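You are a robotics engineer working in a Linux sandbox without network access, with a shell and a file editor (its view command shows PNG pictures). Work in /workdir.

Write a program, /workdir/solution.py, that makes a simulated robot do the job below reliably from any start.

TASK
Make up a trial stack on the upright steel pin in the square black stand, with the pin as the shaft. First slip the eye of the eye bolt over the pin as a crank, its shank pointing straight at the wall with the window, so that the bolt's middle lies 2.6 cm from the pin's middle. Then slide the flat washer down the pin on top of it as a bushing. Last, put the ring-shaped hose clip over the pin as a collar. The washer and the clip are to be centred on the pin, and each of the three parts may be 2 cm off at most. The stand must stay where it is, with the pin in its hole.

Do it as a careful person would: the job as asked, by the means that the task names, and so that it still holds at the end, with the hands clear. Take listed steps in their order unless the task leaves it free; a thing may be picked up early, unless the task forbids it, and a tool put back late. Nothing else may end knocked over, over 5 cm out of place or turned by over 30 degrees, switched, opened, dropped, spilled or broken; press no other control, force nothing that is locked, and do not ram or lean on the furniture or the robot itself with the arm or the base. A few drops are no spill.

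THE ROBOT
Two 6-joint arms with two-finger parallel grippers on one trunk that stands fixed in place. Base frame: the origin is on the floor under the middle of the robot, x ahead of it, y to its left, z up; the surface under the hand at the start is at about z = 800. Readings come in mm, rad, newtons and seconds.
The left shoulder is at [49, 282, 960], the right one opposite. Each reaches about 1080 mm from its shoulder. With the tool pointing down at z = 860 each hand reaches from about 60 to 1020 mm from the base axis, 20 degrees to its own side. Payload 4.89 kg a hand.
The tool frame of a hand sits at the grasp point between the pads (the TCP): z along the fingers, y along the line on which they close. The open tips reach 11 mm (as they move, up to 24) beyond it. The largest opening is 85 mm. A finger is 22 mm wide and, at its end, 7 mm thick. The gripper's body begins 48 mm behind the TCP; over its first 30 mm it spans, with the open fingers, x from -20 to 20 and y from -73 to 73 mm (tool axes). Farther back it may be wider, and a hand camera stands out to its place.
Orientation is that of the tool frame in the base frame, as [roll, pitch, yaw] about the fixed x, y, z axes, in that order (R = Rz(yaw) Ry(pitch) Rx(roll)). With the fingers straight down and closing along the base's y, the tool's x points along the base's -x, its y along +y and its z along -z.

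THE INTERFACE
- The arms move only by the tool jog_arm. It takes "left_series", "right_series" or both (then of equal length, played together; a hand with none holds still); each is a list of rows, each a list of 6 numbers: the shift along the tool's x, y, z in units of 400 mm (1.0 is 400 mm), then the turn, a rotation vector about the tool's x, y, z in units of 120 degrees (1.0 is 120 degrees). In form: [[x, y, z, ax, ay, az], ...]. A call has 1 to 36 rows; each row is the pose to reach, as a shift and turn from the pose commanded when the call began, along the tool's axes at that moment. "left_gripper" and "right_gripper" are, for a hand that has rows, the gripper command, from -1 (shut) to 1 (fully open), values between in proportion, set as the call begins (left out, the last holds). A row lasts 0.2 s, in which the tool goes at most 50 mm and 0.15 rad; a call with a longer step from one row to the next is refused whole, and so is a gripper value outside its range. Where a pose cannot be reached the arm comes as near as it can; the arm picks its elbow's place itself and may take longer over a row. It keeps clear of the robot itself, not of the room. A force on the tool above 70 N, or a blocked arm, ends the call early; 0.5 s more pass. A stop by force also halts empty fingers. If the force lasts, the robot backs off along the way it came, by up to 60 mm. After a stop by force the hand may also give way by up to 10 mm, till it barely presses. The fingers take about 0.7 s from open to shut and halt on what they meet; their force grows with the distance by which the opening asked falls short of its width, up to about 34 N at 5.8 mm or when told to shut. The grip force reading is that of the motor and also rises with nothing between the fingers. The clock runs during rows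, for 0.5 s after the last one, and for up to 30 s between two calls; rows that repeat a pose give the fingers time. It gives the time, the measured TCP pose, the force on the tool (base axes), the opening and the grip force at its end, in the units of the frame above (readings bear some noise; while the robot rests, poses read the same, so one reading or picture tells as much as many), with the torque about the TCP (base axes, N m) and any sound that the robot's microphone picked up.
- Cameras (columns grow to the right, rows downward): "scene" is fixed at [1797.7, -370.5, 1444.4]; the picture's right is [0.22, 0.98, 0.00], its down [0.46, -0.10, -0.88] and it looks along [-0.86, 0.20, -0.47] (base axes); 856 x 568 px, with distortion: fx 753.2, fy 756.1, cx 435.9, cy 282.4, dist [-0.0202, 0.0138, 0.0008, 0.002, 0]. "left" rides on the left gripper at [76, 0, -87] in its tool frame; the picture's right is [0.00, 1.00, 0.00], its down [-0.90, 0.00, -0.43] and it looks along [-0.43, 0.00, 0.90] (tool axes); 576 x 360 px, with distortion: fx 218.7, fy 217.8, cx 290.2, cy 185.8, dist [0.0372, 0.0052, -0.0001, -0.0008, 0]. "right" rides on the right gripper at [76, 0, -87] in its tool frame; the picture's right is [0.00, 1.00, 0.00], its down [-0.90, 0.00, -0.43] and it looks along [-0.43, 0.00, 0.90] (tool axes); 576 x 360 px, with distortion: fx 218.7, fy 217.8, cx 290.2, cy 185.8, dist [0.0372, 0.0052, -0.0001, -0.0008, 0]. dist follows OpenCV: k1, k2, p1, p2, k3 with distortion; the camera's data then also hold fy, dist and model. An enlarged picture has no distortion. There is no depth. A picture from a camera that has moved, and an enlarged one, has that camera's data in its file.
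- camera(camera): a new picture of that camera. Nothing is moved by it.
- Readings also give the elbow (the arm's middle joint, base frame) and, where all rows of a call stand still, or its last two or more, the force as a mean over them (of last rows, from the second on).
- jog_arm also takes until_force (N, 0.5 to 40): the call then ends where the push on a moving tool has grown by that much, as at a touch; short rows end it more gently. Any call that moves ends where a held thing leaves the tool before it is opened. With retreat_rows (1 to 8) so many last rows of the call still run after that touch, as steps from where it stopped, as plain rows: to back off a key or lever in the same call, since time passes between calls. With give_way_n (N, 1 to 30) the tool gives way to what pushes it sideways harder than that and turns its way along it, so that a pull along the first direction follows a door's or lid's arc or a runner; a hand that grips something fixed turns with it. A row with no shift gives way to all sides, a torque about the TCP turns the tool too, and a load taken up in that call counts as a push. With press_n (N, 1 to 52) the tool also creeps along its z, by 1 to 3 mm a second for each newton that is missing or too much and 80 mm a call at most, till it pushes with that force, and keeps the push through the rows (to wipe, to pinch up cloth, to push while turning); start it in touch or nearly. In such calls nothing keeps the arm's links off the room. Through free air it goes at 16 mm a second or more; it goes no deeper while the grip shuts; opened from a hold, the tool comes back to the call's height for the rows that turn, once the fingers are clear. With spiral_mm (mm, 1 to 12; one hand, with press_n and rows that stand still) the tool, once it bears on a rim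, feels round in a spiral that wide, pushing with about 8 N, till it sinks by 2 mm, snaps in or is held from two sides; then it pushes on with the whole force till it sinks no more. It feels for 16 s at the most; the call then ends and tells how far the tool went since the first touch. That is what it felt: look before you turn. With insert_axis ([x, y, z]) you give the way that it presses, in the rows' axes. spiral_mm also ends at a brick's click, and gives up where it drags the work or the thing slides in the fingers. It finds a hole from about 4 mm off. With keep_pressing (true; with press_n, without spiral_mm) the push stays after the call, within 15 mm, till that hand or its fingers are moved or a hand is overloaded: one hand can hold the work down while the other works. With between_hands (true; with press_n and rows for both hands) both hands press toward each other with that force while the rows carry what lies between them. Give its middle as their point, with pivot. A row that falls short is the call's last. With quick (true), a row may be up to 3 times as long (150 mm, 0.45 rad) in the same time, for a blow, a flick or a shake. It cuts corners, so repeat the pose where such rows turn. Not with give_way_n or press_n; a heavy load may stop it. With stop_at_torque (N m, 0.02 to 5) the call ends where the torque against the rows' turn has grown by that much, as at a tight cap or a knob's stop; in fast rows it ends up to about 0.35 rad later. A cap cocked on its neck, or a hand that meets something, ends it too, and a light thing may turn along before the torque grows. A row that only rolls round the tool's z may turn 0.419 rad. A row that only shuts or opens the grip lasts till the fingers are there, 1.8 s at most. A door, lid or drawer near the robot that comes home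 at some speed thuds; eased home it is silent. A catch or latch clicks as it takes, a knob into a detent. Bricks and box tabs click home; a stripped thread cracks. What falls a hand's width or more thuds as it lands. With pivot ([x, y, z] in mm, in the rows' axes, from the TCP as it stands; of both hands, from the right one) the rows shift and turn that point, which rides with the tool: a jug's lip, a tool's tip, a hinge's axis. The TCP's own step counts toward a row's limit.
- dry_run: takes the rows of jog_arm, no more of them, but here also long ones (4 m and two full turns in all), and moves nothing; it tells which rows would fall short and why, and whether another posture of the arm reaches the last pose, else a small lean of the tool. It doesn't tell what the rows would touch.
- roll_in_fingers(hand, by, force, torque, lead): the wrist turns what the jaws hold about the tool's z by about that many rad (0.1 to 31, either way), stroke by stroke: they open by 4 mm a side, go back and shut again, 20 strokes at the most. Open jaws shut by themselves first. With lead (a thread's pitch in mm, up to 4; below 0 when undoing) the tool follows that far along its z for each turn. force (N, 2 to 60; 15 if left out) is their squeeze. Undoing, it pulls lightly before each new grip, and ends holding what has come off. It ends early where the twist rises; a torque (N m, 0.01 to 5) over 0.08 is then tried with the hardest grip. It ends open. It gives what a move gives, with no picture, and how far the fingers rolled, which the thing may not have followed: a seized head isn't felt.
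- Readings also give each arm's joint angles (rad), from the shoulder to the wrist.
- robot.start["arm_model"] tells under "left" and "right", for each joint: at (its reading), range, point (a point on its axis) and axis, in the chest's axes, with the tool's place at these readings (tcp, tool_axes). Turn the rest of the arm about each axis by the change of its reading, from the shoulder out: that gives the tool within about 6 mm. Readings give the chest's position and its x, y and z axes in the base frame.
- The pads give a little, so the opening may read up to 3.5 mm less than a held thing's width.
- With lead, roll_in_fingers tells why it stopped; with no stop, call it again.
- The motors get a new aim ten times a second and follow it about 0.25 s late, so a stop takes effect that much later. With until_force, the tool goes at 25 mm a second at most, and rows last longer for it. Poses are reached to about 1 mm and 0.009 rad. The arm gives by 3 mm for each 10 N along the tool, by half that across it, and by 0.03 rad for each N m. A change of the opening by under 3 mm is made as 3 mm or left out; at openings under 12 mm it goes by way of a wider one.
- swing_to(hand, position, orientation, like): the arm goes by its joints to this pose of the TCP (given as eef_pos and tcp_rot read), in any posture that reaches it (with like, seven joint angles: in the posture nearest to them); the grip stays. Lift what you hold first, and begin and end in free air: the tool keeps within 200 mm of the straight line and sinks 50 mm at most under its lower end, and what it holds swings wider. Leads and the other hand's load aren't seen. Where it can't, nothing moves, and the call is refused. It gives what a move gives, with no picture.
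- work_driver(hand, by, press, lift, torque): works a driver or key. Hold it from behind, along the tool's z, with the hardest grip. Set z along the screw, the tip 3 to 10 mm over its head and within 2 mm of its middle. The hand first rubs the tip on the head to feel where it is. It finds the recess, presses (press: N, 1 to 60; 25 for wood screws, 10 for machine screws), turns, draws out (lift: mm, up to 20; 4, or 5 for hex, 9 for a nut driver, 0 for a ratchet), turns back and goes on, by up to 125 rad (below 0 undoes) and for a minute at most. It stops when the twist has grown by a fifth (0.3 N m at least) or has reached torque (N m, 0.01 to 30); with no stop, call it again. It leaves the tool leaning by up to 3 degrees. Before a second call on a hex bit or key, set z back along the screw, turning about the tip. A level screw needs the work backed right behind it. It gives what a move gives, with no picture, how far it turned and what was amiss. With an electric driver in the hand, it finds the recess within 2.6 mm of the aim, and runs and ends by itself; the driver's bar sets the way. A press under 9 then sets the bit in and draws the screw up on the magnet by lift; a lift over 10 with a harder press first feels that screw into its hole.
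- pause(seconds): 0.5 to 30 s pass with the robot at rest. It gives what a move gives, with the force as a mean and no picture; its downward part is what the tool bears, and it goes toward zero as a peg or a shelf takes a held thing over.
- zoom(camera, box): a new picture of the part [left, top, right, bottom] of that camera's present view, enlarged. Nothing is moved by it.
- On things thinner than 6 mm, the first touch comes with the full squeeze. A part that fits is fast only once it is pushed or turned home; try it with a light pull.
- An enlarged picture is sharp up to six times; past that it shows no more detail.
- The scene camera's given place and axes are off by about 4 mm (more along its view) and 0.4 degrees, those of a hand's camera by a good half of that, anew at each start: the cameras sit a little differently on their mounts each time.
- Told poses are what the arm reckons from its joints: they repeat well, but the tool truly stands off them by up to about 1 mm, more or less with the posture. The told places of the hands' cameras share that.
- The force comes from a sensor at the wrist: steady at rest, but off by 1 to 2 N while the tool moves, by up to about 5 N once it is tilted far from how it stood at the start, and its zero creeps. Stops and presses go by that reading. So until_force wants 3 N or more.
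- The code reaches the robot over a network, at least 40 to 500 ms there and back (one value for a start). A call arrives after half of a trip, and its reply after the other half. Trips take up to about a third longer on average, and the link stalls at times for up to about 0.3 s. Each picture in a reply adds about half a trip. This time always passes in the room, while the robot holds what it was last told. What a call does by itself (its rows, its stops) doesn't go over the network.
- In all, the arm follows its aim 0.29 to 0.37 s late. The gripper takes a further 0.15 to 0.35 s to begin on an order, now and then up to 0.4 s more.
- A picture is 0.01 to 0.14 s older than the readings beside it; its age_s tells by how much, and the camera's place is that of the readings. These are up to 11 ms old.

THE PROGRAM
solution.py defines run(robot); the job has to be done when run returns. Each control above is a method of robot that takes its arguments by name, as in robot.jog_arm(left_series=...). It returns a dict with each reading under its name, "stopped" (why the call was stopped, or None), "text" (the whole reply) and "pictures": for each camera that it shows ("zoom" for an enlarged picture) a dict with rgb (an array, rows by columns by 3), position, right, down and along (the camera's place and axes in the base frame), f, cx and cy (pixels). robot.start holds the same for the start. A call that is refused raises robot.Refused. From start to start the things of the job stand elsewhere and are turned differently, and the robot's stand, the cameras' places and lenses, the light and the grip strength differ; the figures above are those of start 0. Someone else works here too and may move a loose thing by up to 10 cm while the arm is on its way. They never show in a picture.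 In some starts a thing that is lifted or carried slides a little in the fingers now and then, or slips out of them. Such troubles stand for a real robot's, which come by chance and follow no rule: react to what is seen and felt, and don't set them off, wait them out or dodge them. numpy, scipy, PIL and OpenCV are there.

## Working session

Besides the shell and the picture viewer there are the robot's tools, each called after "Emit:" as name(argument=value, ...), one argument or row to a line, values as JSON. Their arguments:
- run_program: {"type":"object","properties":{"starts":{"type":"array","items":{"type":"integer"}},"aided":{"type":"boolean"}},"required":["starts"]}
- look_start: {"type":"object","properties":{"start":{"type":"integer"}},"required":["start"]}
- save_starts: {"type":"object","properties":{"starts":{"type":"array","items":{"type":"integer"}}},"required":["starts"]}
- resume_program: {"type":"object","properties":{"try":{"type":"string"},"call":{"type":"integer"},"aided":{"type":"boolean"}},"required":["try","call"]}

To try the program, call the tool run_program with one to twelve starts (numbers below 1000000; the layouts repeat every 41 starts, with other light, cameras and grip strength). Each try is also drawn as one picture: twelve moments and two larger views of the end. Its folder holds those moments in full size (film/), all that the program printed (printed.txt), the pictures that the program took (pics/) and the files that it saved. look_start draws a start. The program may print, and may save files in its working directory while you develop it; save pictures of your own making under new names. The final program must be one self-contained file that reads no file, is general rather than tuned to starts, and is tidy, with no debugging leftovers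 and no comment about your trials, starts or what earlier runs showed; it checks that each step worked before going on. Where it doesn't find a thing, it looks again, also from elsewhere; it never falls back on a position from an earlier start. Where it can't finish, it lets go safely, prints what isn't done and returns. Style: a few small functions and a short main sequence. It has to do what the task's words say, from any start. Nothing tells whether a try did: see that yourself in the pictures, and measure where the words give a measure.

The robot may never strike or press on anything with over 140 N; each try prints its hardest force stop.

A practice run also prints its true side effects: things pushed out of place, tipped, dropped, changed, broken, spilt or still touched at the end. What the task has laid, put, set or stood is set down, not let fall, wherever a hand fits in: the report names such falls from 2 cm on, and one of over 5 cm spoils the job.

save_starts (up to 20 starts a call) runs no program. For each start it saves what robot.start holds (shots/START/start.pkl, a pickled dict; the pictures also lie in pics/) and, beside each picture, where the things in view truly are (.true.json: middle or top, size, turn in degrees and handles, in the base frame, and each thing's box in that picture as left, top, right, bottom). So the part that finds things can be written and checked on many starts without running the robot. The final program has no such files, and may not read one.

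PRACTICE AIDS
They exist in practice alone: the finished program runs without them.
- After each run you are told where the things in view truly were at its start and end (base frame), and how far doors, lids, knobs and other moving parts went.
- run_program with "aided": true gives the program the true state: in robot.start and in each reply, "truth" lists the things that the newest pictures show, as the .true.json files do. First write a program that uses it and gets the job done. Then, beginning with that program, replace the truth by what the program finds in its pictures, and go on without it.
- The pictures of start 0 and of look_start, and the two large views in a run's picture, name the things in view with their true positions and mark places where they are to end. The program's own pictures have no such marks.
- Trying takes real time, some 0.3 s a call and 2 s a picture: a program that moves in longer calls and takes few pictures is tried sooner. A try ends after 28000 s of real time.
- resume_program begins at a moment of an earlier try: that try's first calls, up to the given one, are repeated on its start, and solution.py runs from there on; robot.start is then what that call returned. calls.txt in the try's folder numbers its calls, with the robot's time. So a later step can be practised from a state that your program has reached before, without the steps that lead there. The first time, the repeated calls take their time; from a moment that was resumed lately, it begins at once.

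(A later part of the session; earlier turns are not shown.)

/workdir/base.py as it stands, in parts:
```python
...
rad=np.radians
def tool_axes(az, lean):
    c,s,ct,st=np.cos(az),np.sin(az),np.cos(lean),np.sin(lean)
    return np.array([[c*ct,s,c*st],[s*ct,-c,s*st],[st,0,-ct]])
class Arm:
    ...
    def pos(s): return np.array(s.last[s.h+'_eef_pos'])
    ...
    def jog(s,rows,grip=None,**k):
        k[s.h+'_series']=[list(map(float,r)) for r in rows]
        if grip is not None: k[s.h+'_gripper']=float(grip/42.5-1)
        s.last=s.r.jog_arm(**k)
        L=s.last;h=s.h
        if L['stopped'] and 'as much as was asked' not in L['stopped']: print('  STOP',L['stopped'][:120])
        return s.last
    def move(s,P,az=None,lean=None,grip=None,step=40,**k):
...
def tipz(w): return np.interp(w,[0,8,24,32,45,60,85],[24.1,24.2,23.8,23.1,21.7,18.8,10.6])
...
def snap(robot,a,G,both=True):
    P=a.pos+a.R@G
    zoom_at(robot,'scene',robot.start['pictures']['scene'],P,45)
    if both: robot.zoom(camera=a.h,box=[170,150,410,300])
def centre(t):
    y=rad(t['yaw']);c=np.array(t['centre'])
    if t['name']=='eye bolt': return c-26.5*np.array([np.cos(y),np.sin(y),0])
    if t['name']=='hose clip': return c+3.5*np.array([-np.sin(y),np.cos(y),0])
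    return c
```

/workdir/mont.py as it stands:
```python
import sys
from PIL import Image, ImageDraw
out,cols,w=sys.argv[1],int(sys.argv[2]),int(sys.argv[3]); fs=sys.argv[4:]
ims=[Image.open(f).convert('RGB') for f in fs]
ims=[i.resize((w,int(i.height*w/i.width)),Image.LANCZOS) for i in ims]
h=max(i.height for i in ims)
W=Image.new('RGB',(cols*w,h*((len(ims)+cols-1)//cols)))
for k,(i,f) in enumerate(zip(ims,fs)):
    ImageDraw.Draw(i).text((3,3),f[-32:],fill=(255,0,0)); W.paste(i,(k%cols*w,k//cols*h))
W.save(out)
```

```bash
cd /workdir; d=$(ls -d runs/*|tail -1); cut -c1-220 $d/printed.txt | head -52; python3 mont.py pics/a.png 4 400 $d/pics/*zoom*.png
```

```text
== washer 0.0 1 0
before [ 700.1 -199.5  900. ] F [-0.1, -0.1, 0.5] w 85.1 0.1 | [702.0, -206.0, 801.0] 73.0 0 [800.0, 803.0]
shut [ 702.  -206.3  824. ] F [-0.1, -0.2, 0.5] w 24.0 1.0 | [702.0, -206.0, 801.0] 73.0 0 [800.0, 803.0]
lift [ 702.2 -205.5  838.8] F [-0.2, -0.1, -0.2] w 24.0 0.6 | [702.0, -206.0, 816.0] 74.0 0 [814.0, 817.0]
wait [ 702.2 -205.5  838.8] F [0.0, 0.0, -0.3] w 24.0 1.3 | [702.0, -206.0, 816.0] 74.0 0 [814.0, 817.0]
== washer 0.0 2 0
before [ 701.7 -206.7  854. ] F [-0.4, 0.4, -0.5] w 34.1 0.1 | [702.0, -206.0, 801.0] 74.0 0 [800.0, 803.0]
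shut [ 701.1 -205.3  823.8] F [-0.3, 0.6, 1.9] w 24.0 5.5 | [702.0, -205.0, 801.0] 74.0 0 [800.0, 803.0]
lift [ 702.  -206.1  839.3] F [0.1, -0.1, -0.2] w 24.0 5.8 | [702.0, -206.0, 816.0] 74.0 0 [815.0, 818.0]
wait [ 702.  -206.1  839.3] F [-0.3, 0.2, -0.2] w 24.0 5.1 | [702.0, -206.0, 816.0] 74.0 0 [815.0, 818.0]
== washer 0.0 3 0
before [ 702.  -206.2  853.6] F [0.1, 0.1, -0.1] w 34.3 0.1 | [703.0, -206.0, 801.0] 74.0 0 [800.0, 803.0]
shut [ 702.5 -206.   826.3] F [-0.9, -0.5, 4.5] w 20.5 0.2 | [703.0, -206.0, 801.0] 74.0 0 [800.0, 803.0]
lift [ 702.6 -206.2  836.5] F [0.0, -0.2, -0.3] w 20.5 0.1 | [703.0, -206.0, 801.0] 74.0 0 [800.0, 803.0]
wait [ 702.6 -206.2  836.5] F [-0.1, -0.1, -0.4] w 20.5 0.0 | [703.0, -206.0, 801.0] 74.0 0 [800.0, 803.0]
== washer 0.0 4 0
before [ 702.5 -206.   853.1] F [-0.3, 0.3, -0.3] w 34.3 0.1 | [703.0, -206.0, 801.0] 74.0 0 [800.0, 803.0]
shut [ 703.  -206.   826.4] F [-0.1, 0.0, 4.5] w 20.0 1.9 | [702.0, -205.0, 802.0] 74.0 5 [800.0, 805.0]
lift [ 703.  -205.9  836.2] F [0.2, -0.2, -0.4] w 19.6 0.0 | [702.0, -204.0, 801.0] 74.0 0 [800.0, 803.0]
wait [ 703.  -205.9  836.2] F [0.0, 0.2, -0.2] w 19.6 0.0 | [702.0, -204.0, 801.0] 74.0 0 [800.0, 803.0]
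== washer 6.000000000000001 2 0
before [ 702.7 -205.9  853.2] F [-0.1, 0.2, -0.2] w 34.3 0.1 | [702.0, -204.0, 801.0] 74.0 0 [800.0, 803.0]
shut [ 704.  -202.4  826.2] F [-0.3, 0.0, 2.8] w 22.4 2.2 | [702.0, -204.0, 801.0] 74.0 0 [800.0, 803.0]
lift [ 702.5 -202.1  838.2] F [-0.4, -0.1, 0.0] w 21.6 0.1 | [702.0, -204.0, 801.0] 74.0 0 [800.0, 803.0]
wait [ 702.5 -202.1  838.2] F [-0.5, 0.2, -0.1] w 21.6 0.1 | [702.0, -204.0, 801.0] 74.0 0 [800.0, 803.0]
== eye bolt 40.0 1 0
before [ 999.6 -129.7  899.2] F [-1.2, -0.9, -1.9] w 33.7 0.0 | [1055.0, -153.0, 804.0] -90.0 0 [800.0, 808.0]
shut [1049.8 -131.   824.6] F [-1.1, -0.2, -0.7] w 31.9 0.3 | [1055.0, -153.0, 804.0] -90.0 0 [800.0, 808.0]
lift [1049.7 -132.1  839.9] F [-1.1, -0.5, -2.6] w 31.9 0.5 | [1055.0, -153.0, 813.0] -88.0 17 [797.0, 829.0]
wait [1049.7 -132.1  839.9] F [-1.2, -0.5, -2.8] w 31.9 1.0 | [1055.0, -153.0, 813.0] -88.0 17 [797.0, 829.0]
== eye bolt 40.0 2 0
before [1050.3 -131.4  854.7] F [-1.3, -0.5, -2.4] w 41.6 0.1 | [1055.0, -154.0, 804.0] -89.0 0 [800.0, 808.0]
shut [1049.  -132.   824.6] F [-1.5, -0.2, -0.2] w 31.9 5.4 | [1055.0, -153.0, 804.0] -88.0 0 [800.0, 808.0]
lift [1050.  -132.8  839.1] F [-1.1, -0.5, -2.3] w 29.9 0.1 | [1056.0, -154.0, 804.0] -93.0 0 [800.0, 808.0]
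wait [1050.  -132.8  839.1] F [-1.3, -0.3, -2.7] w 29.9 0.1 | [1056.0, -154.0, 804.0] -93.0 0 [800.0, 808.0]
  STOP stopped in row 1 (right hand): the held thing left the tool; the commanded pose is now the measured one
== eye bolt 40.0 2 -2
before [1049.7 -132.5  854.6] F [-1.7, -0.3, -2.7] w 42.0 0.1 | [1056.0, -154.0, 804.0] -93.0 0 [800.0, 808.0]
shut [1053.9 -130.7  824.7] F [-1.6, -0.6, -1.8] w 31.7 3.8 | [1056.0, -154.0, 804.0] -93.0 0 [800.0, 808.0]
lift [1053.6 -131.2  840. ] F [-1.5, -0.6, -2.8] w 31.7 4.0 | [1055.0, -154.0, 819.0] -94.0 0 [815.0, 823.0]
wait [1053.6 -131.2  840. ] F [-1.3, -0.7, -2.5] w 31.7 4.4 | [1055.0, -154.0, 819.0] -94.0 0 [815.0, 823.0]
== eye bolt 40.0 3 -2
before [1053.1 -130.9  854.5] F [-1.2, -0.3, -2.3] w 42.5 0.1 | [1056.0, -154.0, 804.0] -93.0 0 [800.0, 808.0]
shut [1053.4 -131.3  824.7] F [-1.6, -0.5, -1.8] w 31.7 11.7 | [1056.0, -154.0, 804.0] -93.0 0 [800.0, 808.0]
lift [1053.6 -131.3  839.5] F [-1.9, -0.5, -2.9] w 31.7 12.2 | [1055.0, -154.0, 818.0] -94.0 1 [814.0, 823.0]
wait [1053.6 -131.3  839.5] F [-1.7, -0.5, -2.4] w 31.7 12.0 | [1055.0, -154.0, 818.0] -94.0 1 [814.0, 823.0]
== hose clip 35.0 1 0
before [950.   49.8 950.3] F [-0.6, 1.3, -0.7] w 85.1 0.0 | [1007.0, 34.0, 806.0] -89.0 0 [800.0, 812.0]
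shut [1005.4   37.6  824.6] F [-1.5, -0.1, 0.8] w 41.6 0.7 | [1065.0, -36.0, 806.0] -40.0 0 [800.0, 812.0]
lift [1006.6   38.1  839.2] F [-1.3, 0.8, -1.4] w 41.1 0.0 | [1065.0, -36.0, 806.0] -40.0 0 [800.0, 812.0]
wait [1006.6   38.1  839.2] F [-1.6, 0.6, -1.4] w 41.1 0.0 | [1065.0, -36.0, 806.0] -40.0 0 [800.0, 812.0]
== hose clip 35.0 2 0
```

View /workdir/pics/a.png

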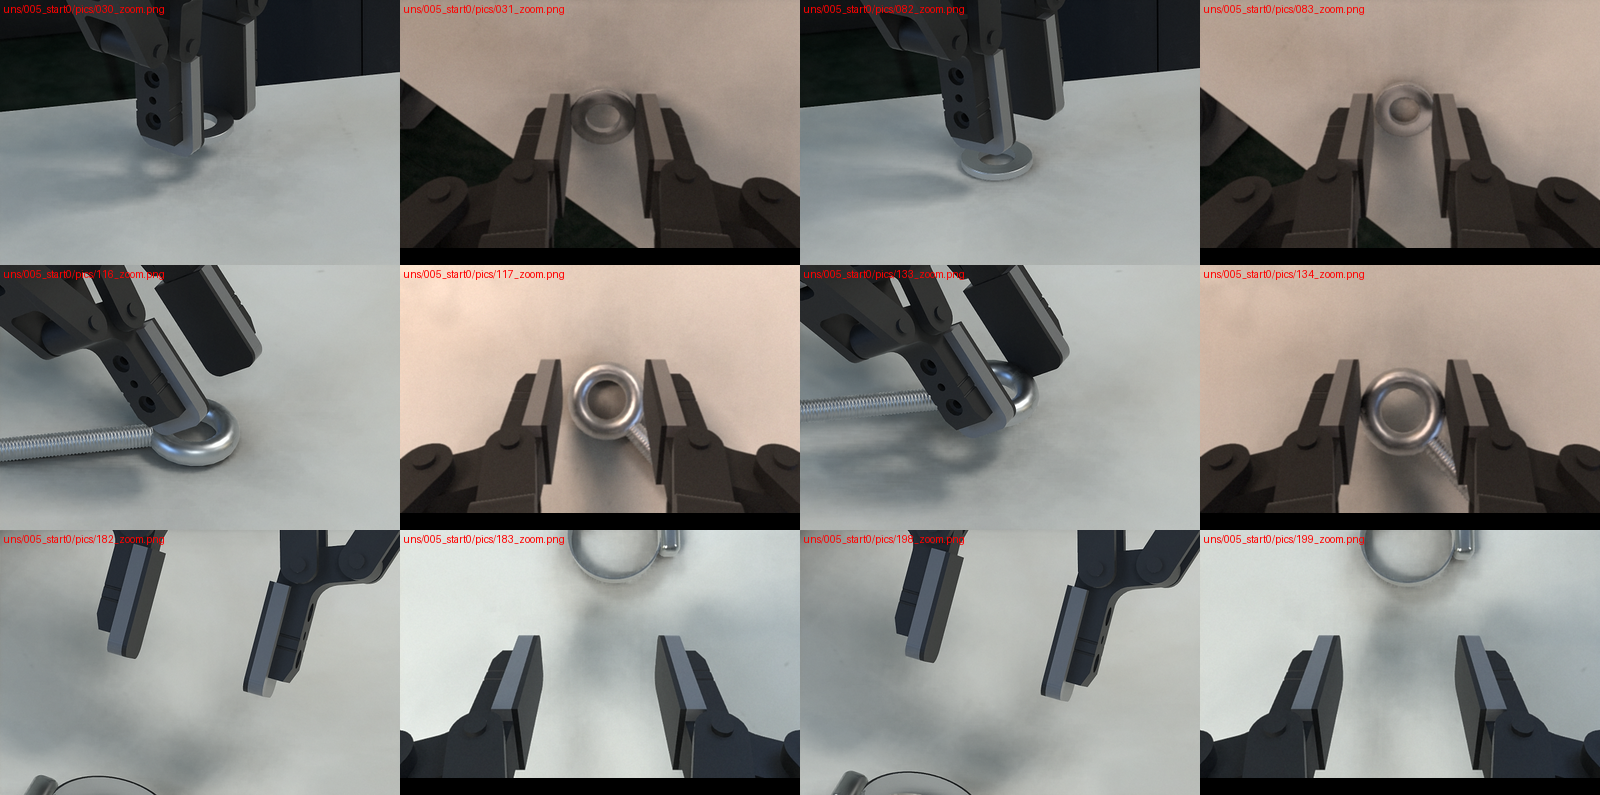

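```bash
cd /workdir; cat > job1.py <<'E'
def st(robot,a,n):
    L=a.jog([[0]*6]);h=a.h
    t={t['name']:t for t in L['truth']}[n]
    return t,"z%.1f F%.1f w%.1f g%.1f %s y%d t%d"%(a.pos[2],L[h+'_wrist_force'][2],L[h+'_width'],L[h+'_grasp_force'],[int(x) for x in t['centre']],t['yaw'],t['tilt'])
def job(robot,a,n,az,lean,dia,hc,short,ds=0,dz=0,pic=False,off=0,mid=False,two=False):
    t,o0=st(robot,a,n)
    P=np.array(t['centre']) if mid else centre(t)
    R=tool_axes(az,lean);tip=tipz(dia)
    P=P+off*R[:,1]
    s=(min(hc/np.tan(lean+1e-6),22*np.cos(lean))-hc*np.tan(lean))/2+ds
    G=np.array([-11,0,tip])+R.T@np.array([s*np.cos(az),s*np.sin(az),hc])
    P=np.array([P[0],P[1],800+hc])
    a.move(P-R@G+[0,0,30],az,lean,grip=max(14,dia+8))
    a.move(P-R@G-[0,0,6],step=3,until_force=3);zt=a.pos[2]
    a.move(np.r_[(P-R@G)[:2],a.pos[2]+dz+np.cos(lean)*(tipz(dia)-tipz(a.last[a.h+'_width']))]);z1=a.pos[2]
    if two: a.jog([[0]*6],grip=dia-short+3.2)
    a.jog([[0]*6]*3,grip=max(0,dia-short))
    _,o1=st(robot,a,n)
    a.move(P-R@G+[0,0,15],step=5)
    _,o2=st(robot,a,n)
    print(n,'az%d l%d sh%.1f ds%d dz%.1f off%d two%d touch %.1f at %.1f'%(np.degrees(az),round(np.degrees(lean)),short,ds,dz,off,two,zt,z1),'|',o1,'|',o2)
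    if pic: snap(robot,a,G)
    a.move(P-R@G-[0,0,3],step=3,until_force=3)
    a.jog([[0]*6]*2,grip=max(14,dia+8))
    a.move(P-R@G+[0,0,30],step=15)
E
cat base.py job1.py > solution.py; cat >> solution.py <<'E'
def run(robot):
    a=Arm(robot,'right');b=Arm(robot,'left')
    a.move([615,-60,900],rad(70))
    for dz in [-1.5,-.6,0,.6]:
      for short in [2,3,5]:
        job(robot,a,'washer',rad(70),0,24,1.3,short,0,dz,pic=(dz==-1.5 and short==2))
    for lean,ds in [(6,0),(6,-5),(12,-2)]:
        job(robot,a,'washer',rad(70),rad(lean),24,1.8,2.5,ds,-1)
    a.move([800,-220,900],rad(90))
    for lean,short in [(0,3),(0,8),(15,4)]:
        job(robot,a,'eye bolt',rad(90),rad(lean),8,4,short,mid=True)
    a.move([650,-350,1000])
    b.move([850,180,950],rad(300))
    for lean,short,ds in [(0,2,0),(0,6,0),(20,3,-3),(35,2,-4),(35,4,-4),(35,3,-2)]:
        job(robot,b,'hose clip',rad(320 if lean else 217),rad(lean),42,7,short,ds,pic=short==2)
    for lean,ds in [(0,0),(35,-2)]:
        job(robot,b,'hose clip',rad(320),rad(lean),1,7,5,ds,off=-20,pic=True)
E
```

```text
(no output)
```

Emit:
run_program(
  starts=[3],
  aided=true,
)

```text
start 3: the program ran to its end; ended at 461 s after 300 calls; force stops 0; side effects: none; picture: runs/006_start3/film.png
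truly, at the start (base frame, mm): eye bolt middle [798.0, -224.0, 804.0], turned -90.0 degrees; white bench top [845.0, -200.0, 800.0], turned -90.0 degrees; washer middle [615.0, -60.0, 801.0], turned 63.0 degrees; hose clip middle [894.0, 182.0, 806.0], turned -53.0 degrees; dowel pin middle [763.0, 26.0, 829.0], turned -135.0 degrees; pin stand middle [763.0, -11.0, 809.0], turned -135.0 degrees
truly, at the end (base frame, mm): eye bolt middle [853.0, -241.0, 804.0], turned -84.0 degrees; white bench top [845.0, -200.0, 800.0], turned -90.0 degrees; washer middle [613.0, -56.0, 801.0], turned 56.0 degrees; hose clip middle [906.0, 191.0, 806.0], turned -54.0 degrees; crimp pin middle [1054.0, 194.0, 803.0], turned -59.0 degrees; red test lead middle [1046.0, 394.0, 803.0]; dowel pin middle [763.0, 26.0, 829.0], turned -135.0 degrees; camera target plate middle [1167.0, 154.0, 813.0], turned -91.0 degrees; pin stand middle [763.0, -11.0, 809.0], turned -135.0 degrees; usb stick middle [995.0, -305.0, 804.0], turned -87.0 degrees; white plastic board middle [1305.0, 290.0, 806.0], turned -90.0 degrees; usb stick middle [990.0, -200.0, 804.0], turned -94.0 degrees; bench scale tare button middle [989.0, -555.0, 819.0], slid to -0.0 (shut 0.0, open 2.0); usb stick middle [1045.0, -205.0, 804.0], turned -85.0 degrees; usb stick middle [1050.0, -300.0, 804.0], turned -96.0 degrees
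truly, parts that move: copier power key slides from 0 (shut) to 2 (open) mm: -0 at the start, -0 to -0 on the way, -0 at the end; pendant reverse key slides from 0 (shut) to 2 (open) mm: -0 at the start, -0 to -0 on the way, -0 at the end; bench scale tare button slides from 0 (shut) to 2 (open) mm: -0 at the start, -0 to -0 on the way, -0 at the end
w19.5 g1.9 [614, -56, 802] y55 t4 | z837.2 F-1.1 w18.7 g0.1 [614, -56, 801] y55 t0
washer az70 l6 sh2.5 ds0 dz-1.0 off0 two0 touch 824.1 at 824.2 | z824.7 F2.9 w23.0 g3.3 [613, -57, 801] y56 t0 | z838.8 F0.0 w23.0 g3.4 [614, -56, 815] y55 t0
washer az70 l6 sh2.5 ds-5 dz-1.0 off0 two0 touch 824.0 at 824.3 | z824.8 F2.5 w23.0 g3.3 [613, -56, 801] y55 t0 | z838.8 F-0.8 w23.0 g3.5 [613, -56, 816] y56 t0
washer az70 l12 sh2.5 ds-2 dz-1.0 off0 two0 touch 824.8 at 825.0 | z825.9 F0.1 w23.0 g4.5 [613, -56, 801] y55 t0 | z839.7 F-0.6 w23.0 g5.0 [613, -56, 815] y56 t1
eye bolt az90 l0 sh3.0 ds0 dz0.0 off0 two0 touch 823.9 at 823.5 | z823.6 F0.0 w4.7 g0.1 [855, -240, 804] y-66 t0 | z839.5 F-0.7 w4.7 g0.1 [855, -240, 804] y-66 t0
eye bolt az90 l0 sh8.0 ds0 dz0.0 off0 two0 touch 831.8 at 831.8 | z831.8 F0.3 w0.0 g23.6 [856, -240, 804] y-66 t0 | z839.2 F-0.7 w0.0 g23.7 [856, -240, 804] y-66 t0
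  STOP stopped in row 3 (right hand): the held thing left the tool; the commanded pose is now the measured one
eye bolt az90 l15 sh4.0 ds0 dz0.0 off0 two0 touch 829.1 at 829.1 | z830.8 F3.7 w5.1 g4.2 [853, -241, 804] y-84 t0 | z839.5 F-0.1 w3.9 g0.0 [853, -241, 804] y-84 t0
hose clip az217 l0 sh2.0 ds0 dz0.0 off0 two0 touch 820.9 at 822.0 | z822.5 F0.4 w42.1 g3.7 [894, 182, 806] y-53 t0 | z836.7 F-1.6 w42.1 g4.3 [895, 182, 820] y-52 t1
hose clip az217 l0 sh6.0 ds0 dz0.0 off0 two0 touch 821.1 at 822.4 | z822.5 F-0.6 w42.1 g16.9 [893, 181, 806] y-53 t0 | z836.8 F-1.0 w42.1 g17.5 [894, 182, 821] y-53 t1
hose clip az320 l20 sh3.0 ds-3 dz0.0 off0 two0 touch 835.3 at 836.1 | z836.9 F1.0 w39.4 g0.6 [895, 183, 807] y-53 t2 | z838.9 F0.3 w39.4 g0.1 [896, 184, 806] y-53 t0
hose clip az320 l35 sh2.0 ds-4 dz0.0 off0 two0 touch 835.3 at 836.3 | z836.6 F1.8 w40.6 g0.1 [897, 185, 807] y-53 t2 | z839.4 F1.0 w40.2 g0.1 [897, 185, 806] y-53 t0
hose clip az320 l35 sh4.0 ds-4 dz0.0 off0 two0 touch 835.4 at 836.3 | z836.9 F2.8 w38.2 g0.9 [901, 187, 807] y-53 t2 | z839.1 F0.4 w38.2 g0.0 [901, 187, 806] y-53 t0
hose clip az320 l35 sh3.0 ds-2 dz0.0 off0 two0 touch 835.0 at 836.2 | z836.7 F2.1 w39.4 g0.1 [904, 189, 807] y-53 t2 | z839.3 F0.3 w39.4 g0.0 [904, 190, 806] y-53 t0
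hose clip az320 l0 sh5.0 ds0 dz0.0 off-20 two0 touch 824.3 at 824.4 | z824.7 F0.0 w5.9 g28.0 [905, 191, 806] y-54 t0 | z838.8 F-1.3 w5.9 g28.7 [904, 191, 820] y-54 t1
hose clip az320 l35 sh5.0 ds-2 dz0.0 off-20 two0 touch 826.5 at 826.5 | z826.5 F1.1 w4.3 g26.1 [905, 190, 808] y-53 t3 | z841.0 F0.1 w4.3 g26.9 [906, 191, 822] y-53 t3
```

```bash
cd /workdir; d=$(ls -d runs/*|tail -1); cut -c1-220 $d/printed.txt | head -12; python3 mont.py pics/a.png 4 400 $d/pics/*zoom*.png
```

```text
washer az70 l0 sh2.0 ds0 dz-1.5 off0 two0 touch 822.7 at 822.9 | z823.6 F5.2 w23.8 g3.4 [614, -60, 801] y62 t0 | z837.5 F-0.3 w23.8 g4.1 [616, -60, 815] y62 t0
washer az70 l0 sh3.0 ds0 dz-1.5 off0 two0 touch 823.1 at 822.9 | z823.5 F3.7 w23.8 g8.6 [614, -60, 801] y62 t0 | z837.8 F-0.3 w23.8 g8.6 [615, -59, 816] y62 t0
washer az70 l0 sh5.0 ds0 dz-1.5 off0 two0 touch 822.9 at 823.2 | z823.5 F5.1 w23.8 g13.7 [615, -59, 801] y61 t0 | z836.8 F-0.2 w23.8 g13.2 [614, -60, 814] y61 t1
washer az70 l0 sh2.0 ds0 dz-0.6 off0 two0 touch 823.0 at 823.1 | z823.8 F2.4 w23.8 g4.4 [615, -59, 801] y60 t0 | z838.1 F0.1 w23.8 g4.1 [614, -59, 816] y61 t0
washer az70 l0 sh3.0 ds0 dz-0.6 off0 two0 touch 823.1 at 823.1 | z823.5 F2.1 w23.8 g6.2 [614, -59, 801] y60 t0 | z838.0 F-0.2 w23.8 g5.6 [614, -60, 816] y60 t0
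washer az70 l0 sh5.0 ds0 dz-0.6 off0 two0 touch 823.0 at 823.0 | z823.6 F2.5 w23.8 g14.6 [614, -59, 801] y59 t0 | z838.3 F-0.4 w23.8 g14.2 [614, -58, 816] y58 t0
washer az70 l0 sh2.0 ds0 dz0.0 off0 two0 touch 823.1 at 823.2 | z823.8 F-0.2 w23.8 g3.7 [614, -59, 801] y58 t0 | z838.3 F-0.5 w23.8 g4.6 [614, -59, 816] y58 t0
washer az70 l0 sh3.0 ds0 dz0.0 off0 two0 touch 823.2 at 823.8 | z825.8 F3.5 w21.8 g0.0 [616, -58, 801] y55 t0 | z836.2 F-0.3 w21.8 g0.0 [616, -58, 801] y55 t0
washer az70 l0 sh5.0 ds0 dz0.0 off0 two0 touch 823.1 at 823.1 | z826.3 F5.3 w18.7 g0.0 [616, -58, 801] y56 t0 | z836.1 F-0.2 w18.7 g0.0 [615, -58, 801] y55 t0
washer az70 l0 sh2.0 ds0 dz0.6 off0 two0 touch 823.2 at 823.9 | z825.2 F2.7 w21.8 g0.9 [615, -57, 801] y55 t0 | z838.1 F-0.8 w21.8 g0.1 [615, -58, 801] y56 t0
washer az70 l0 sh3.0 ds0 dz0.6 off0 two0 touch 823.0 at 824.0 | z825.6 F3.1 w21.4 g1.6 [616, -58, 802] y55 t4 | z837.7 F-1.1 w20.7 g0.1 [615, -58, 801] y55 t0
washer az70 l0 sh5.0 ds0 dz0.6 off0 two0 touch 823.1 at 824.0 | z826.0 F4.2 w19.5 g1.9 [614, -56, 802] y55 t4 | z837.2 F-1.1 w18.7 g0.1 [614, -56, 801] y55 t0
```

View /workdir/pics/a.png

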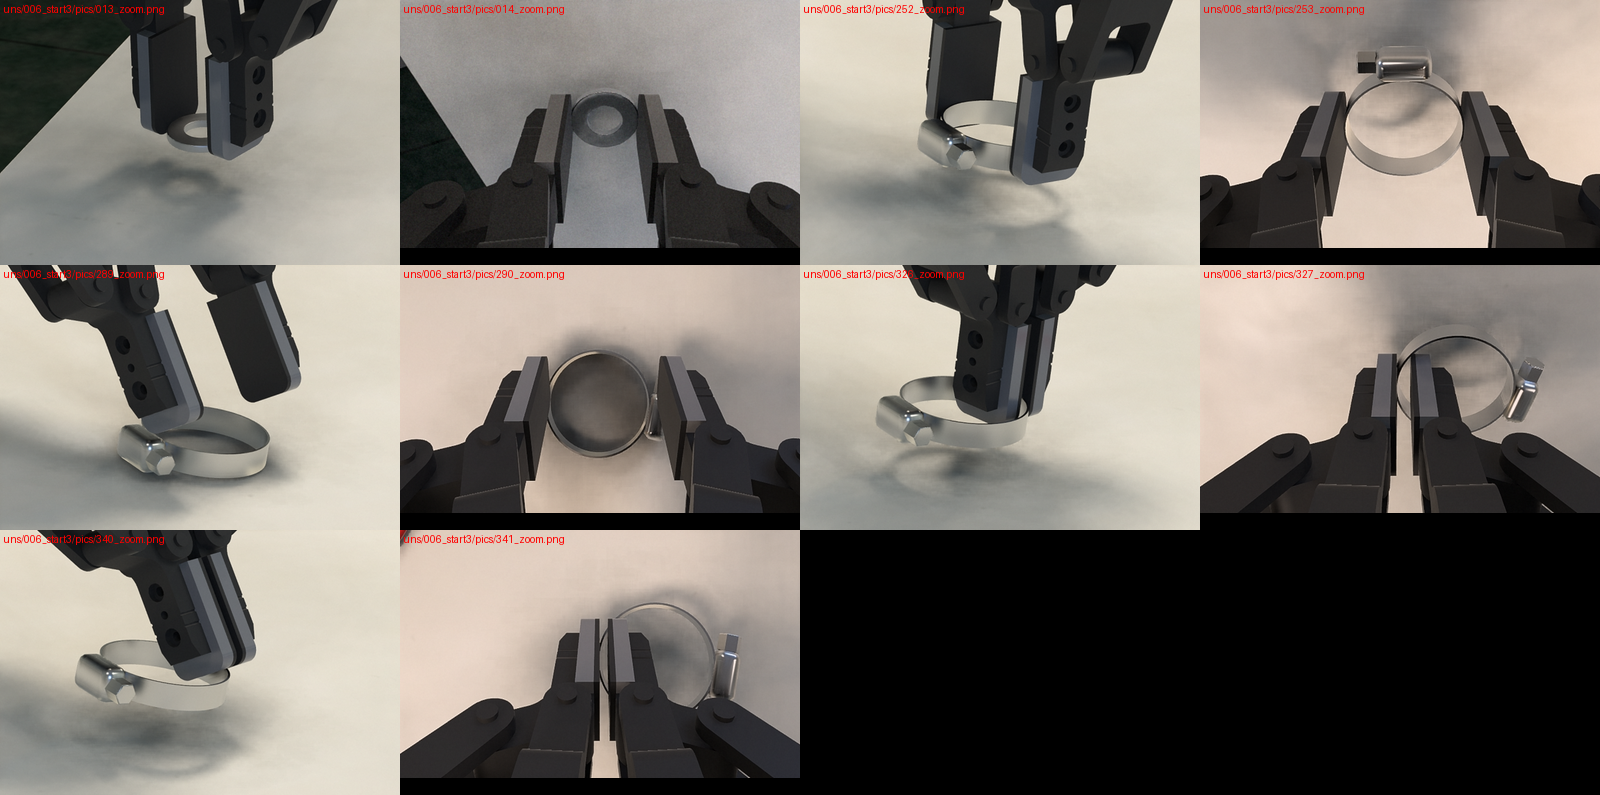

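```bash
cd /workdir; cat > arm.py <<'E'
import cv2
import numpy as np
from scipy.spatial.transform import Rotation

BENCH = 800.0
UP = np.array([0.0, 0.0, 1.0])
TIP = 24.0
deg = np.radians


def towards(angle):
    return np.array([np.cos(angle), np.sin(angle), 0.0])


def bearing(vector):
    return np.arctan2(vector[1], vector[0])


def at_height(point, z):
    return np.array([point[0], point[1], z])


def apart(a, b):
    return np.hypot(a[0] - b[0], a[1] - b[1])


class Arm:
    def __init__(self, robot, name):
        self.robot, self.name, self.reply = robot, name, robot.start
        self.base = np.add(robot.start["chest position"], robot.start["arm_model"][name]["point"][0])
        self.inward = -np.sign(self.base[1])
        self.home, self.heading, self.lean = self.tip, bearing(self.axes[:, 0]), 0.0

    def read(self, what):
        return np.array(self.reply[f"{self.name}_{what}"])

    @property
    def axes(self):
        return Rotation.from_euler("xyz", self.read("tcp_rot")).as_matrix()

    @property
    def tip(self):
        return self.read("eef_pos") + TIP * self.axes[:, 2]

    def lean_for(self, point):
        lean = deg(np.arange(0, 50.1, 0.5))
        out = np.sqrt((apart(point, self.base) - 266 * np.sin(lean)) ** 2 - 130 ** 2) - 100 * np.cos(lean)
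        rise = point[2] - self.base[2] + 266 * np.cos(lean) - 100 * np.sin(lean)
        return lean[np.argmin(np.maximum(np.hypot(out, rise), 810))]

    def wrist(self, point, heading):
        return (self.inward * (heading - bearing(point - self.base)) + deg(8)) % (2 * np.pi)

    def heading_for(self, point, wrist):
        return bearing(point - self.base) + self.inward * (wrist - deg(8))

    def axes_for(self, point, heading, lean):
        upright = np.column_stack([towards(heading), towards(heading - np.pi / 2), -UP])
        return Rotation.from_rotvec(lean * towards(bearing(point - self.base) - np.pi / 2)).as_matrix() @ upright

    def jog(self, rows, opening=None, **options):
        if opening is not None:
            options[f"{self.name}_gripper"] = opening / 42.5 - 1
        self.reply = self.robot.jog_arm(**{f"{self.name}_series": np.array(rows, float).tolist()}, **options)
        return not self.reply["stopped"]

    def move(self, point, heading=None, lean=None, step=35.0, **options):
        heading = self.heading if heading is None else heading
        lean = self.lean_for(point) if lean is None else lean
        first = np.r_[self.tip, self.wrist(self.tip, self.heading), self.lean]
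        change = np.r_[point, self.wrist(point, heading), lean] - first
        count = int(max(np.linalg.norm(change[:3]) / step, (np.linalg.norm(change[3:]) + np.linalg.norm(change[:2]) / 500) / 0.13)) + 1
        way = first + np.outer(np.arange(1, count + 1) / count, change)
        for part in np.array_split(way, max(-(-count // 36), int(abs(change[3]) / 2.5) + 1)):
            rows = []
            for pose in part:
                axes = self.axes_for(pose[:3], self.heading_for(pose[:3], pose[3]), pose[4])
                shift = self.axes.T @ (pose[:3] - TIP * axes[:, 2] - self.read("eef_pos"))
                rows.append(np.r_[shift / 400, Rotation.from_matrix(self.axes.T @ axes).as_rotvec() / deg(120)])
            arrived = self.jog(rows, **options)
            if not arrived: break
        self.heading, self.lean = heading, lean
        return arrived
E
cat > devhelp.py <<'E'
np.set_printoptions(precision=1,suppress=True,linewidth=200)
def tr(a,n,tag=None):
    t={t['name']:t for t in a.reply['truth']}[n]
    if tag: print(tag,a.tip,'l%.0f'%np.degrees(a.lean),'F',a.read('wrist_force'),'w',a.read('width'),a.read('grasp_force'),'q3',a.read('joint angles')[3],'|',[int(x) for x in t['centre']],t['yaw'],t['tilt'],(a.reply['stopped'] or '')[28:60])
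    y=deg(t['yaw']);c=np.array(t['centre'])
    if n=='eye bolt': return c-26.5*towards(y),y
    if n=='hose clip': return c-3.5*towards(y-np.pi/2),y-np.pi/2
    return c,y
def zoom(robot,name,c,P,r):
    d=P-c['position'];z=d@c['along'];u=c['cx']+c['f']*(d@c['right'])/z;v=c['cy']+c['f']*(d@c['down'])/z;h=r*c['f']/z
    return robot.zoom(camera=name,box=[int(u-h),int(v-h),int(u+h),int(v+h)])
def snap(robot,a,hand=True):
    zoom(robot,'scene',robot.start['pictures']['scene'],a.tip,45)
    if hand: robot.zoom(camera=a.name,box=[170,130,410,280])
E
cat arm.py devhelp.py > solution.py; cat >> solution.py <<'E'
def drag(robot,a,n,to,dz,off=0):
    P,y=tr(a,n,'drag '+n);P=P-off*towards(bearing(P-a.base))
    l=max(a.lean_for(at_height(P,800)),deg(30))
    a.move(at_height(a.tip,900),opening=0)
    a.move(at_height(P,900),a.heading_for(P,deg(18)),l)
    a.move(at_height(P,825),lean=l)
    a.move(at_height(P,797),lean=l,step=3,until_force=3);tr(a,n,'touch')
    a.move(a.tip+dz*UP,lean=l);snap(robot,a,False)
    a.move(at_height(to,a.tip[2]),lean=l,step=12);tr(a,n,'dragged')
    a.move(at_height(to,900),lean=l);tr(a,n,'up')
def job(robot,a,n,pin,dia,short,fwd,dz):
    P,y=tr(a,n,'== '+n);h=y+np.pi if n!='washer' else deg(90)
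    a.move(at_height(P-fwd*towards(h),900),h,opening=dia+14)
    a.move(at_height(P-fwd*towards(h),820),h)
    P,y=tr(a,n);h=y+np.pi if n!='washer' else deg(90);G=P-fwd*towards(h)
    a.move(at_height(G,815),h)
    a.move(at_height(G,795),step=3,until_force=3);tr(a,n,'touch')
    a.jog([[0,0,dz/400,0,0,0]]*5,opening=dia-short);tr(a,n,'shut')
    a.move(at_height(G,865),step=12);P,y=tr(a,n,'lift')
    h=deg(90) if a.name=='right' else deg(270)
    Q=pin-fwd*towards(h)
    a.move(at_height(Q,868),h,step=20);tr(a,n,'over')
    a.move(at_height(Q,862));tr(a,n,'over')
    a.move(at_height(Q,857));tr(a,n,'over');snap(robot,a)
    a.move(at_height(Q,812),step=3,until_force=3);tr(a,n,'down')
    a.jog([[0]*6],opening=dia+12);tr(a,n,'open')
    a.move(at_height(Q,880),step=12);tr(a,n,'up')
    zoom(robot,'scene',robot.start['pictures']['scene'],pin,45);robot.zoom(camera=a.name,box=[210,130,370,230])
def run(robot):
    a=Arm(robot,'right');b=Arm(robot,'left')
    pin,_=tr(a,'dowel pin')
    drag(robot,a,'eye bolt',[900,-160],1)
    job(robot,a,'eye bolt',pin,8,5,30,0)
    drag(robot,a,'washer',[690,-260],-.5)
    drag(robot,a,'washer',[690,-300],-1,9)
    job(robot,a,'washer',pin,24,3.5,0,.3)
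    a.move(a.home)
    drag(robot,b,'hose clip',[880,110],2)
    job(robot,b,'hose clip',pin,42,5,0,-2)
    b.move(b.home)
E
```

```text
(no output)
```

Emit:
run_program(
  starts=[0],
  aided=true,
)

```text
start 0: the program crashed; ended at 139 s after 77 calls; force stops 0; side effects: hose clip was dropped, not set down; hose clip was let fall 6 cm into its place; picture: runs/007_start0/film.png
truly, at the start (base frame, mm): eye bolt middle [1055.0, -153.0, 804.0], turned -90.0 degrees; white bench top [945.0, -250.0, 800.0], turned -90.0 degrees; washer middle [702.0, -206.0, 801.0], turned 73.0 degrees; hose clip middle [1007.0, 34.0, 806.0], turned -89.0 degrees; dowel pin middle [863.0, -24.0, 829.0], turned -135.0 degrees
truly, at the end (base frame, mm): eye bolt middle [1055.0, -153.0, 804.0], turned -88.0 degrees; white bench top [945.0, -250.0, 800.0], turned -90.0 degrees; washer middle [863.0, -24.0, 851.0], turned 77.0 degrees; hose clip middle [822.0, 2.0, 806.0], turned 105.0 degrees; dowel pin middle [865.0, -24.0, 829.0], turned -135.0 degrees; pin stand middle [865.0, -61.0, 809.0], turned -135.0 degrees; crimp pin middle [1154.0, 144.0, 803.0], turned -59.0 degrees; usb stick middle [1090.0, -250.0, 804.0], turned -94.0 degrees; usb stick middle [1145.0, -255.0, 804.0], turned -85.0 degrees; usb stick middle [1200.0, -250.0, 804.0], turned -102.0 degrees; usb stick middle [1095.0, -355.0, 804.0], turned -87.0 degrees; camera target plate middle [1267.0, 104.0, 813.0], turned -91.0 degrees
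truly, parts that move: bench scale tare button slides from 0 (shut) to 2 (open) mm: -0 at the start, -0 to -0 on the way, -0 at the end
 
over [863.6 -24.4 862. ] l0 F [-0.6  0.   0. ] w 23.1 12.3 q3 0.391 | [864, -25, 863] 74.0 0 
over [862.5 -24.1 856.9] l0 F [ 0.2 -0.1  0.2] w 23.1 13.2 q3 0.372 | [863, -25, 858] 75.0 0 
down [862.8 -24.1 853.8] l0 F [-0.3 -0.2  1.4] w 23.1 12.6 q3 0.379 | [863, -25, 855] 75.0 0 ): the force on the tool changed
open [862.9 -24.2 853.8] l0 F [-0.1 -0.3  0.6] w 35.6 0.1 q3 0.379 | [863, -24, 851] 77.0 50 
up [863.5 -23.8 879.9] l0 F [ 0.2  0.1 -0.2] w 35.6 0.0 q3 0.342 | [863, -24, 851] 77.0 50 
drag hose clip [ 575.7  242.5 1007.1] l0 F [0. 0. 0.] w 85.1 0.0 q3 1.73 | [1007, 34, 806] -89.0 0 
touch [1010.7   34.6  805.4] l30 F [-0.2 -0.1  0.4] w 0.0 27.6 q3 0.452 | [1007, 34, 806] -89.0 0 ): the force on the tool changed
dragged [880.5 110.4 807.2] l30 F [-0.6  0.6 -0.6] w 0.0 27.4 q3 1.323 | [883, 107, 807] -10.0 2 
up [879.5 110.1 900.9] l30 F [-1.4  0.4 -0.7] w 0.0 26.8 q3 1.278 | [883, 107, 806] -9.0 0 
== hose clip [879.5 110.1 900.9] l30 F [-1.4  0.4 -0.7] w 0.0 26.8 q3 1.278 | [883, 107, 806] -9.0 0 
touch [883.7 110.2 795.3] l0 F [-0.6 -0.1  1.4] w 56.1 0.0 q3 0.632 | [883, 107, 806] -9.0 0 
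shut [883.4 110.3 798.2] l0 F [0.3 0.  2.5] w 42.0 22.2 q3 0.632 | [883, 107, 806] -10.0 0 
lift [883.6 110.2 863.8] l0 F [ 1.2  0.2 -0.2] w 42.0 22.4 q3 0.532 | [883, 107, 872] -10.0 0 
over [864.  -12.6 867.7] l4 F [ 0.8 -0.1  0.2] w 37.2 0.0 q3 0.321 | [822, 2, 806] 105.0 1 ): the held thing left the tool;
Traceback (most recent call last):
  File "solution.py", line 136, in run
    job(robot,b,'hose clip',pin,42,5,0,-2)
    ~~~^^^^^^^^^^^^^^^^^^^^^^^^^^^^^^^^^^^
  File "solution.py", line 120, in job
    a.move(at_height(Q,862));tr(a,n,'over')
    ~~~~~~^^^^^^^^^^^^^^^^^^
  File "solution.py", line 80, in move
    arrived = self.jog(rows, **options)
  File "solution.py", line 64, in jog
    self.reply = self.robot.jog_arm(**{f"{self.name}_series": np.array(rows, float).tolist()}, **options)
                 ~~~~~~~~~~~~~~~~~~^^^^^^^^^^^^^^^^^^^^^^^^^^^^^^^^^^^^^^^^^^^^^^^^^^^^^^^^^^^^^^^^^^^^^^
Refused: row 1 steps farther than a row can; nothing moved
```

```bash
cd /workdir; d=$(ls -d runs/*|tail -1); cut -c1-220 $d/printed.txt | head -28; python3 mont.py pics/a.png 4 400 $d/pics/*zoom*.png
```

```text
drag eye bolt [ 649.9 -398.7 1022.7] l0 F [0. 0. 0.] w 85.1 0.1 q3 1.573 | [1055, -153, 804] -90.0 0 
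touch [1055.2 -126.8  812.4] l30 F [-0.9 -0.6 -1.3] w 0.0 24.7 q3 0.283 | [1055, -153, 804] -90.0 0 ): the force on the tool changed
dragged [ 899.6 -160.7  813.3] l30 F [-0.6 -0.1 -1.6] w 0.0 24.2 q3 1.312 | [1054, -153, 804] -90.0 0 
up [ 899.6 -160.4  899.9] l30 F [-1.  -0.8 -1.8] w 0.0 24.7 q3 1.272 | [1054, -153, 804] -90.0 0 
== eye bolt [ 899.6 -160.4  899.9] l30 F [-1.  -0.8 -1.8] w 0.0 24.7 q3 1.272 | [1054, -153, 804] -90.0 0 
touch [1054.2 -156.7  808.2] l27 F [-1.2 -0.7  0. ] w 22.0 0.0 q3 0.291 | [1054, -153, 804] -90.0 0 ): the force on the tool changed
shut [1054.2 -156.7  808.2] l27 F [-1.  -0.7 -0.8] w 2.0 0.1 q3 0.291 | [1055, -153, 804] -88.0 0 
lift [1054.4 -156.9  864.4] l29 F [-0.6 -0.8 -1.5] w 2.0 0.1 q3 0.274 | [1055, -153, 804] -88.0 0 
over [863.  -53.5 867.9] l0 F [ 0.2 -0.3  0.3] w 2.0 0.0 q3 0.508 | [1055, -153, 804] -88.0 0 
over [863.2 -53.5 861.8] l0 F [-0.2  0.1  0.6] w 2.0 0.1 q3 0.499 | [1055, -153, 804] -88.0 0 
over [862.8 -54.6 857.3] l0 F [-0.2  0.5  0.3] w 2.0 0.0 q3 0.532 | [1055, -153, 804] -88.0 0 
down [862.6 -53.5 817.8] l0 F [-0.5  0.1  1.4] w 2.0 0.1 q3 0.588 | [1055, -153, 804] -88.0 0 d): the force on the tool change
open [862.6 -53.5 817.9] l0 F [-0.2  0.3  0.9] w 20.0 0.0 q3 0.588 | [1055, -153, 804] -88.0 0 
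up [863.  -54.6 880.3] l0 F [-0.2 -0.1 -0.2] w 20.0 0.0 q3 0.482 | [1055, -153, 804] -88.0 0 
drag washer [863.  -54.6 880.3] l0 F [-0.2 -0.1 -0.2] w 20.0 0.0 q3 0.482 | [702, -206, 801] 73.0 0 
touch [ 701.9 -206.   807.9] l30 F [-0.9 -0.2  0.3] w 0.0 27.2 q3 2.004 | [702, -206, 801] 73.0 0 ): the force on the tool changed
dragged [ 690.5 -259.9  808.1] l30 F [-0.8 -0.7 -1. ] w 0.0 26.9 q3 2.082 | [701, -211, 801] 74.0 0 
up [ 689.5 -260.1  899.6] l30 F [-0.6 -0.5 -1.5] w 0.0 27.3 q3 2.037 | [701, -211, 801] 74.0 0 
drag washer [ 689.5 -260.1  899.6] l30 F [-0.6 -0.5 -1.5] w 0.0 27.3 q3 2.037 | [701, -211, 801] 74.0 0 
touch [ 692.8 -213.6  805.4] l30 F [-1.1 -0.6 -0.2] w 0.0 27.9 q3 2.04 | [701, -211, 801] 74.0 0 ): the force on the tool changed
dragged [ 690.5 -300.2  805.4] l30 F [-1.5  1.4  1.8] w 0.0 27.5 q3 2.108 | [701, -211, 801] 74.0 0 
up [ 689.4 -300.4  899.3] l30 F [-1.2 -0.2 -1.2] w 0.0 27.4 q3 2.068 | [701, -211, 801] 74.0 0 
== washer [ 689.4 -300.4  899.3] l30 F [-1.2 -0.2 -1.2] w 0.0 27.4 q3 2.068 | [701, -211, 801] 74.0 0 
touch [ 700.7 -210.6  798.3] l0 F [0.  0.1 1.2] w 38.1 0.0 q3 1.599 | [701, -211, 801] 74.0 0 ): the force on the tool changed
shut [ 701.1 -210.7  799.9] l0 F [-2.6  0.   5.1] w 23.1 13.0 q3 1.595 | [701, -211, 801] 74.0 0 
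lift [ 700.8 -210.7  863.4] l0 F [-0.6 -0.3 -0.2] w 23.1 12.8 q3 1.545 | [701, -211, 865] 74.0 0 
over [861.8 -22.8 867.2] l0 F [ 0.  -0.3  0.2] w 23.1 12.5 q3 0.34 | [862, -23, 869] 75.0 0 
over [863.6 -24.4 862. ] l0 F [-0.6  0.   0. ] w 23.1 12.3 q3 0.391 | [864, -25, 863] 74.0 0 
```

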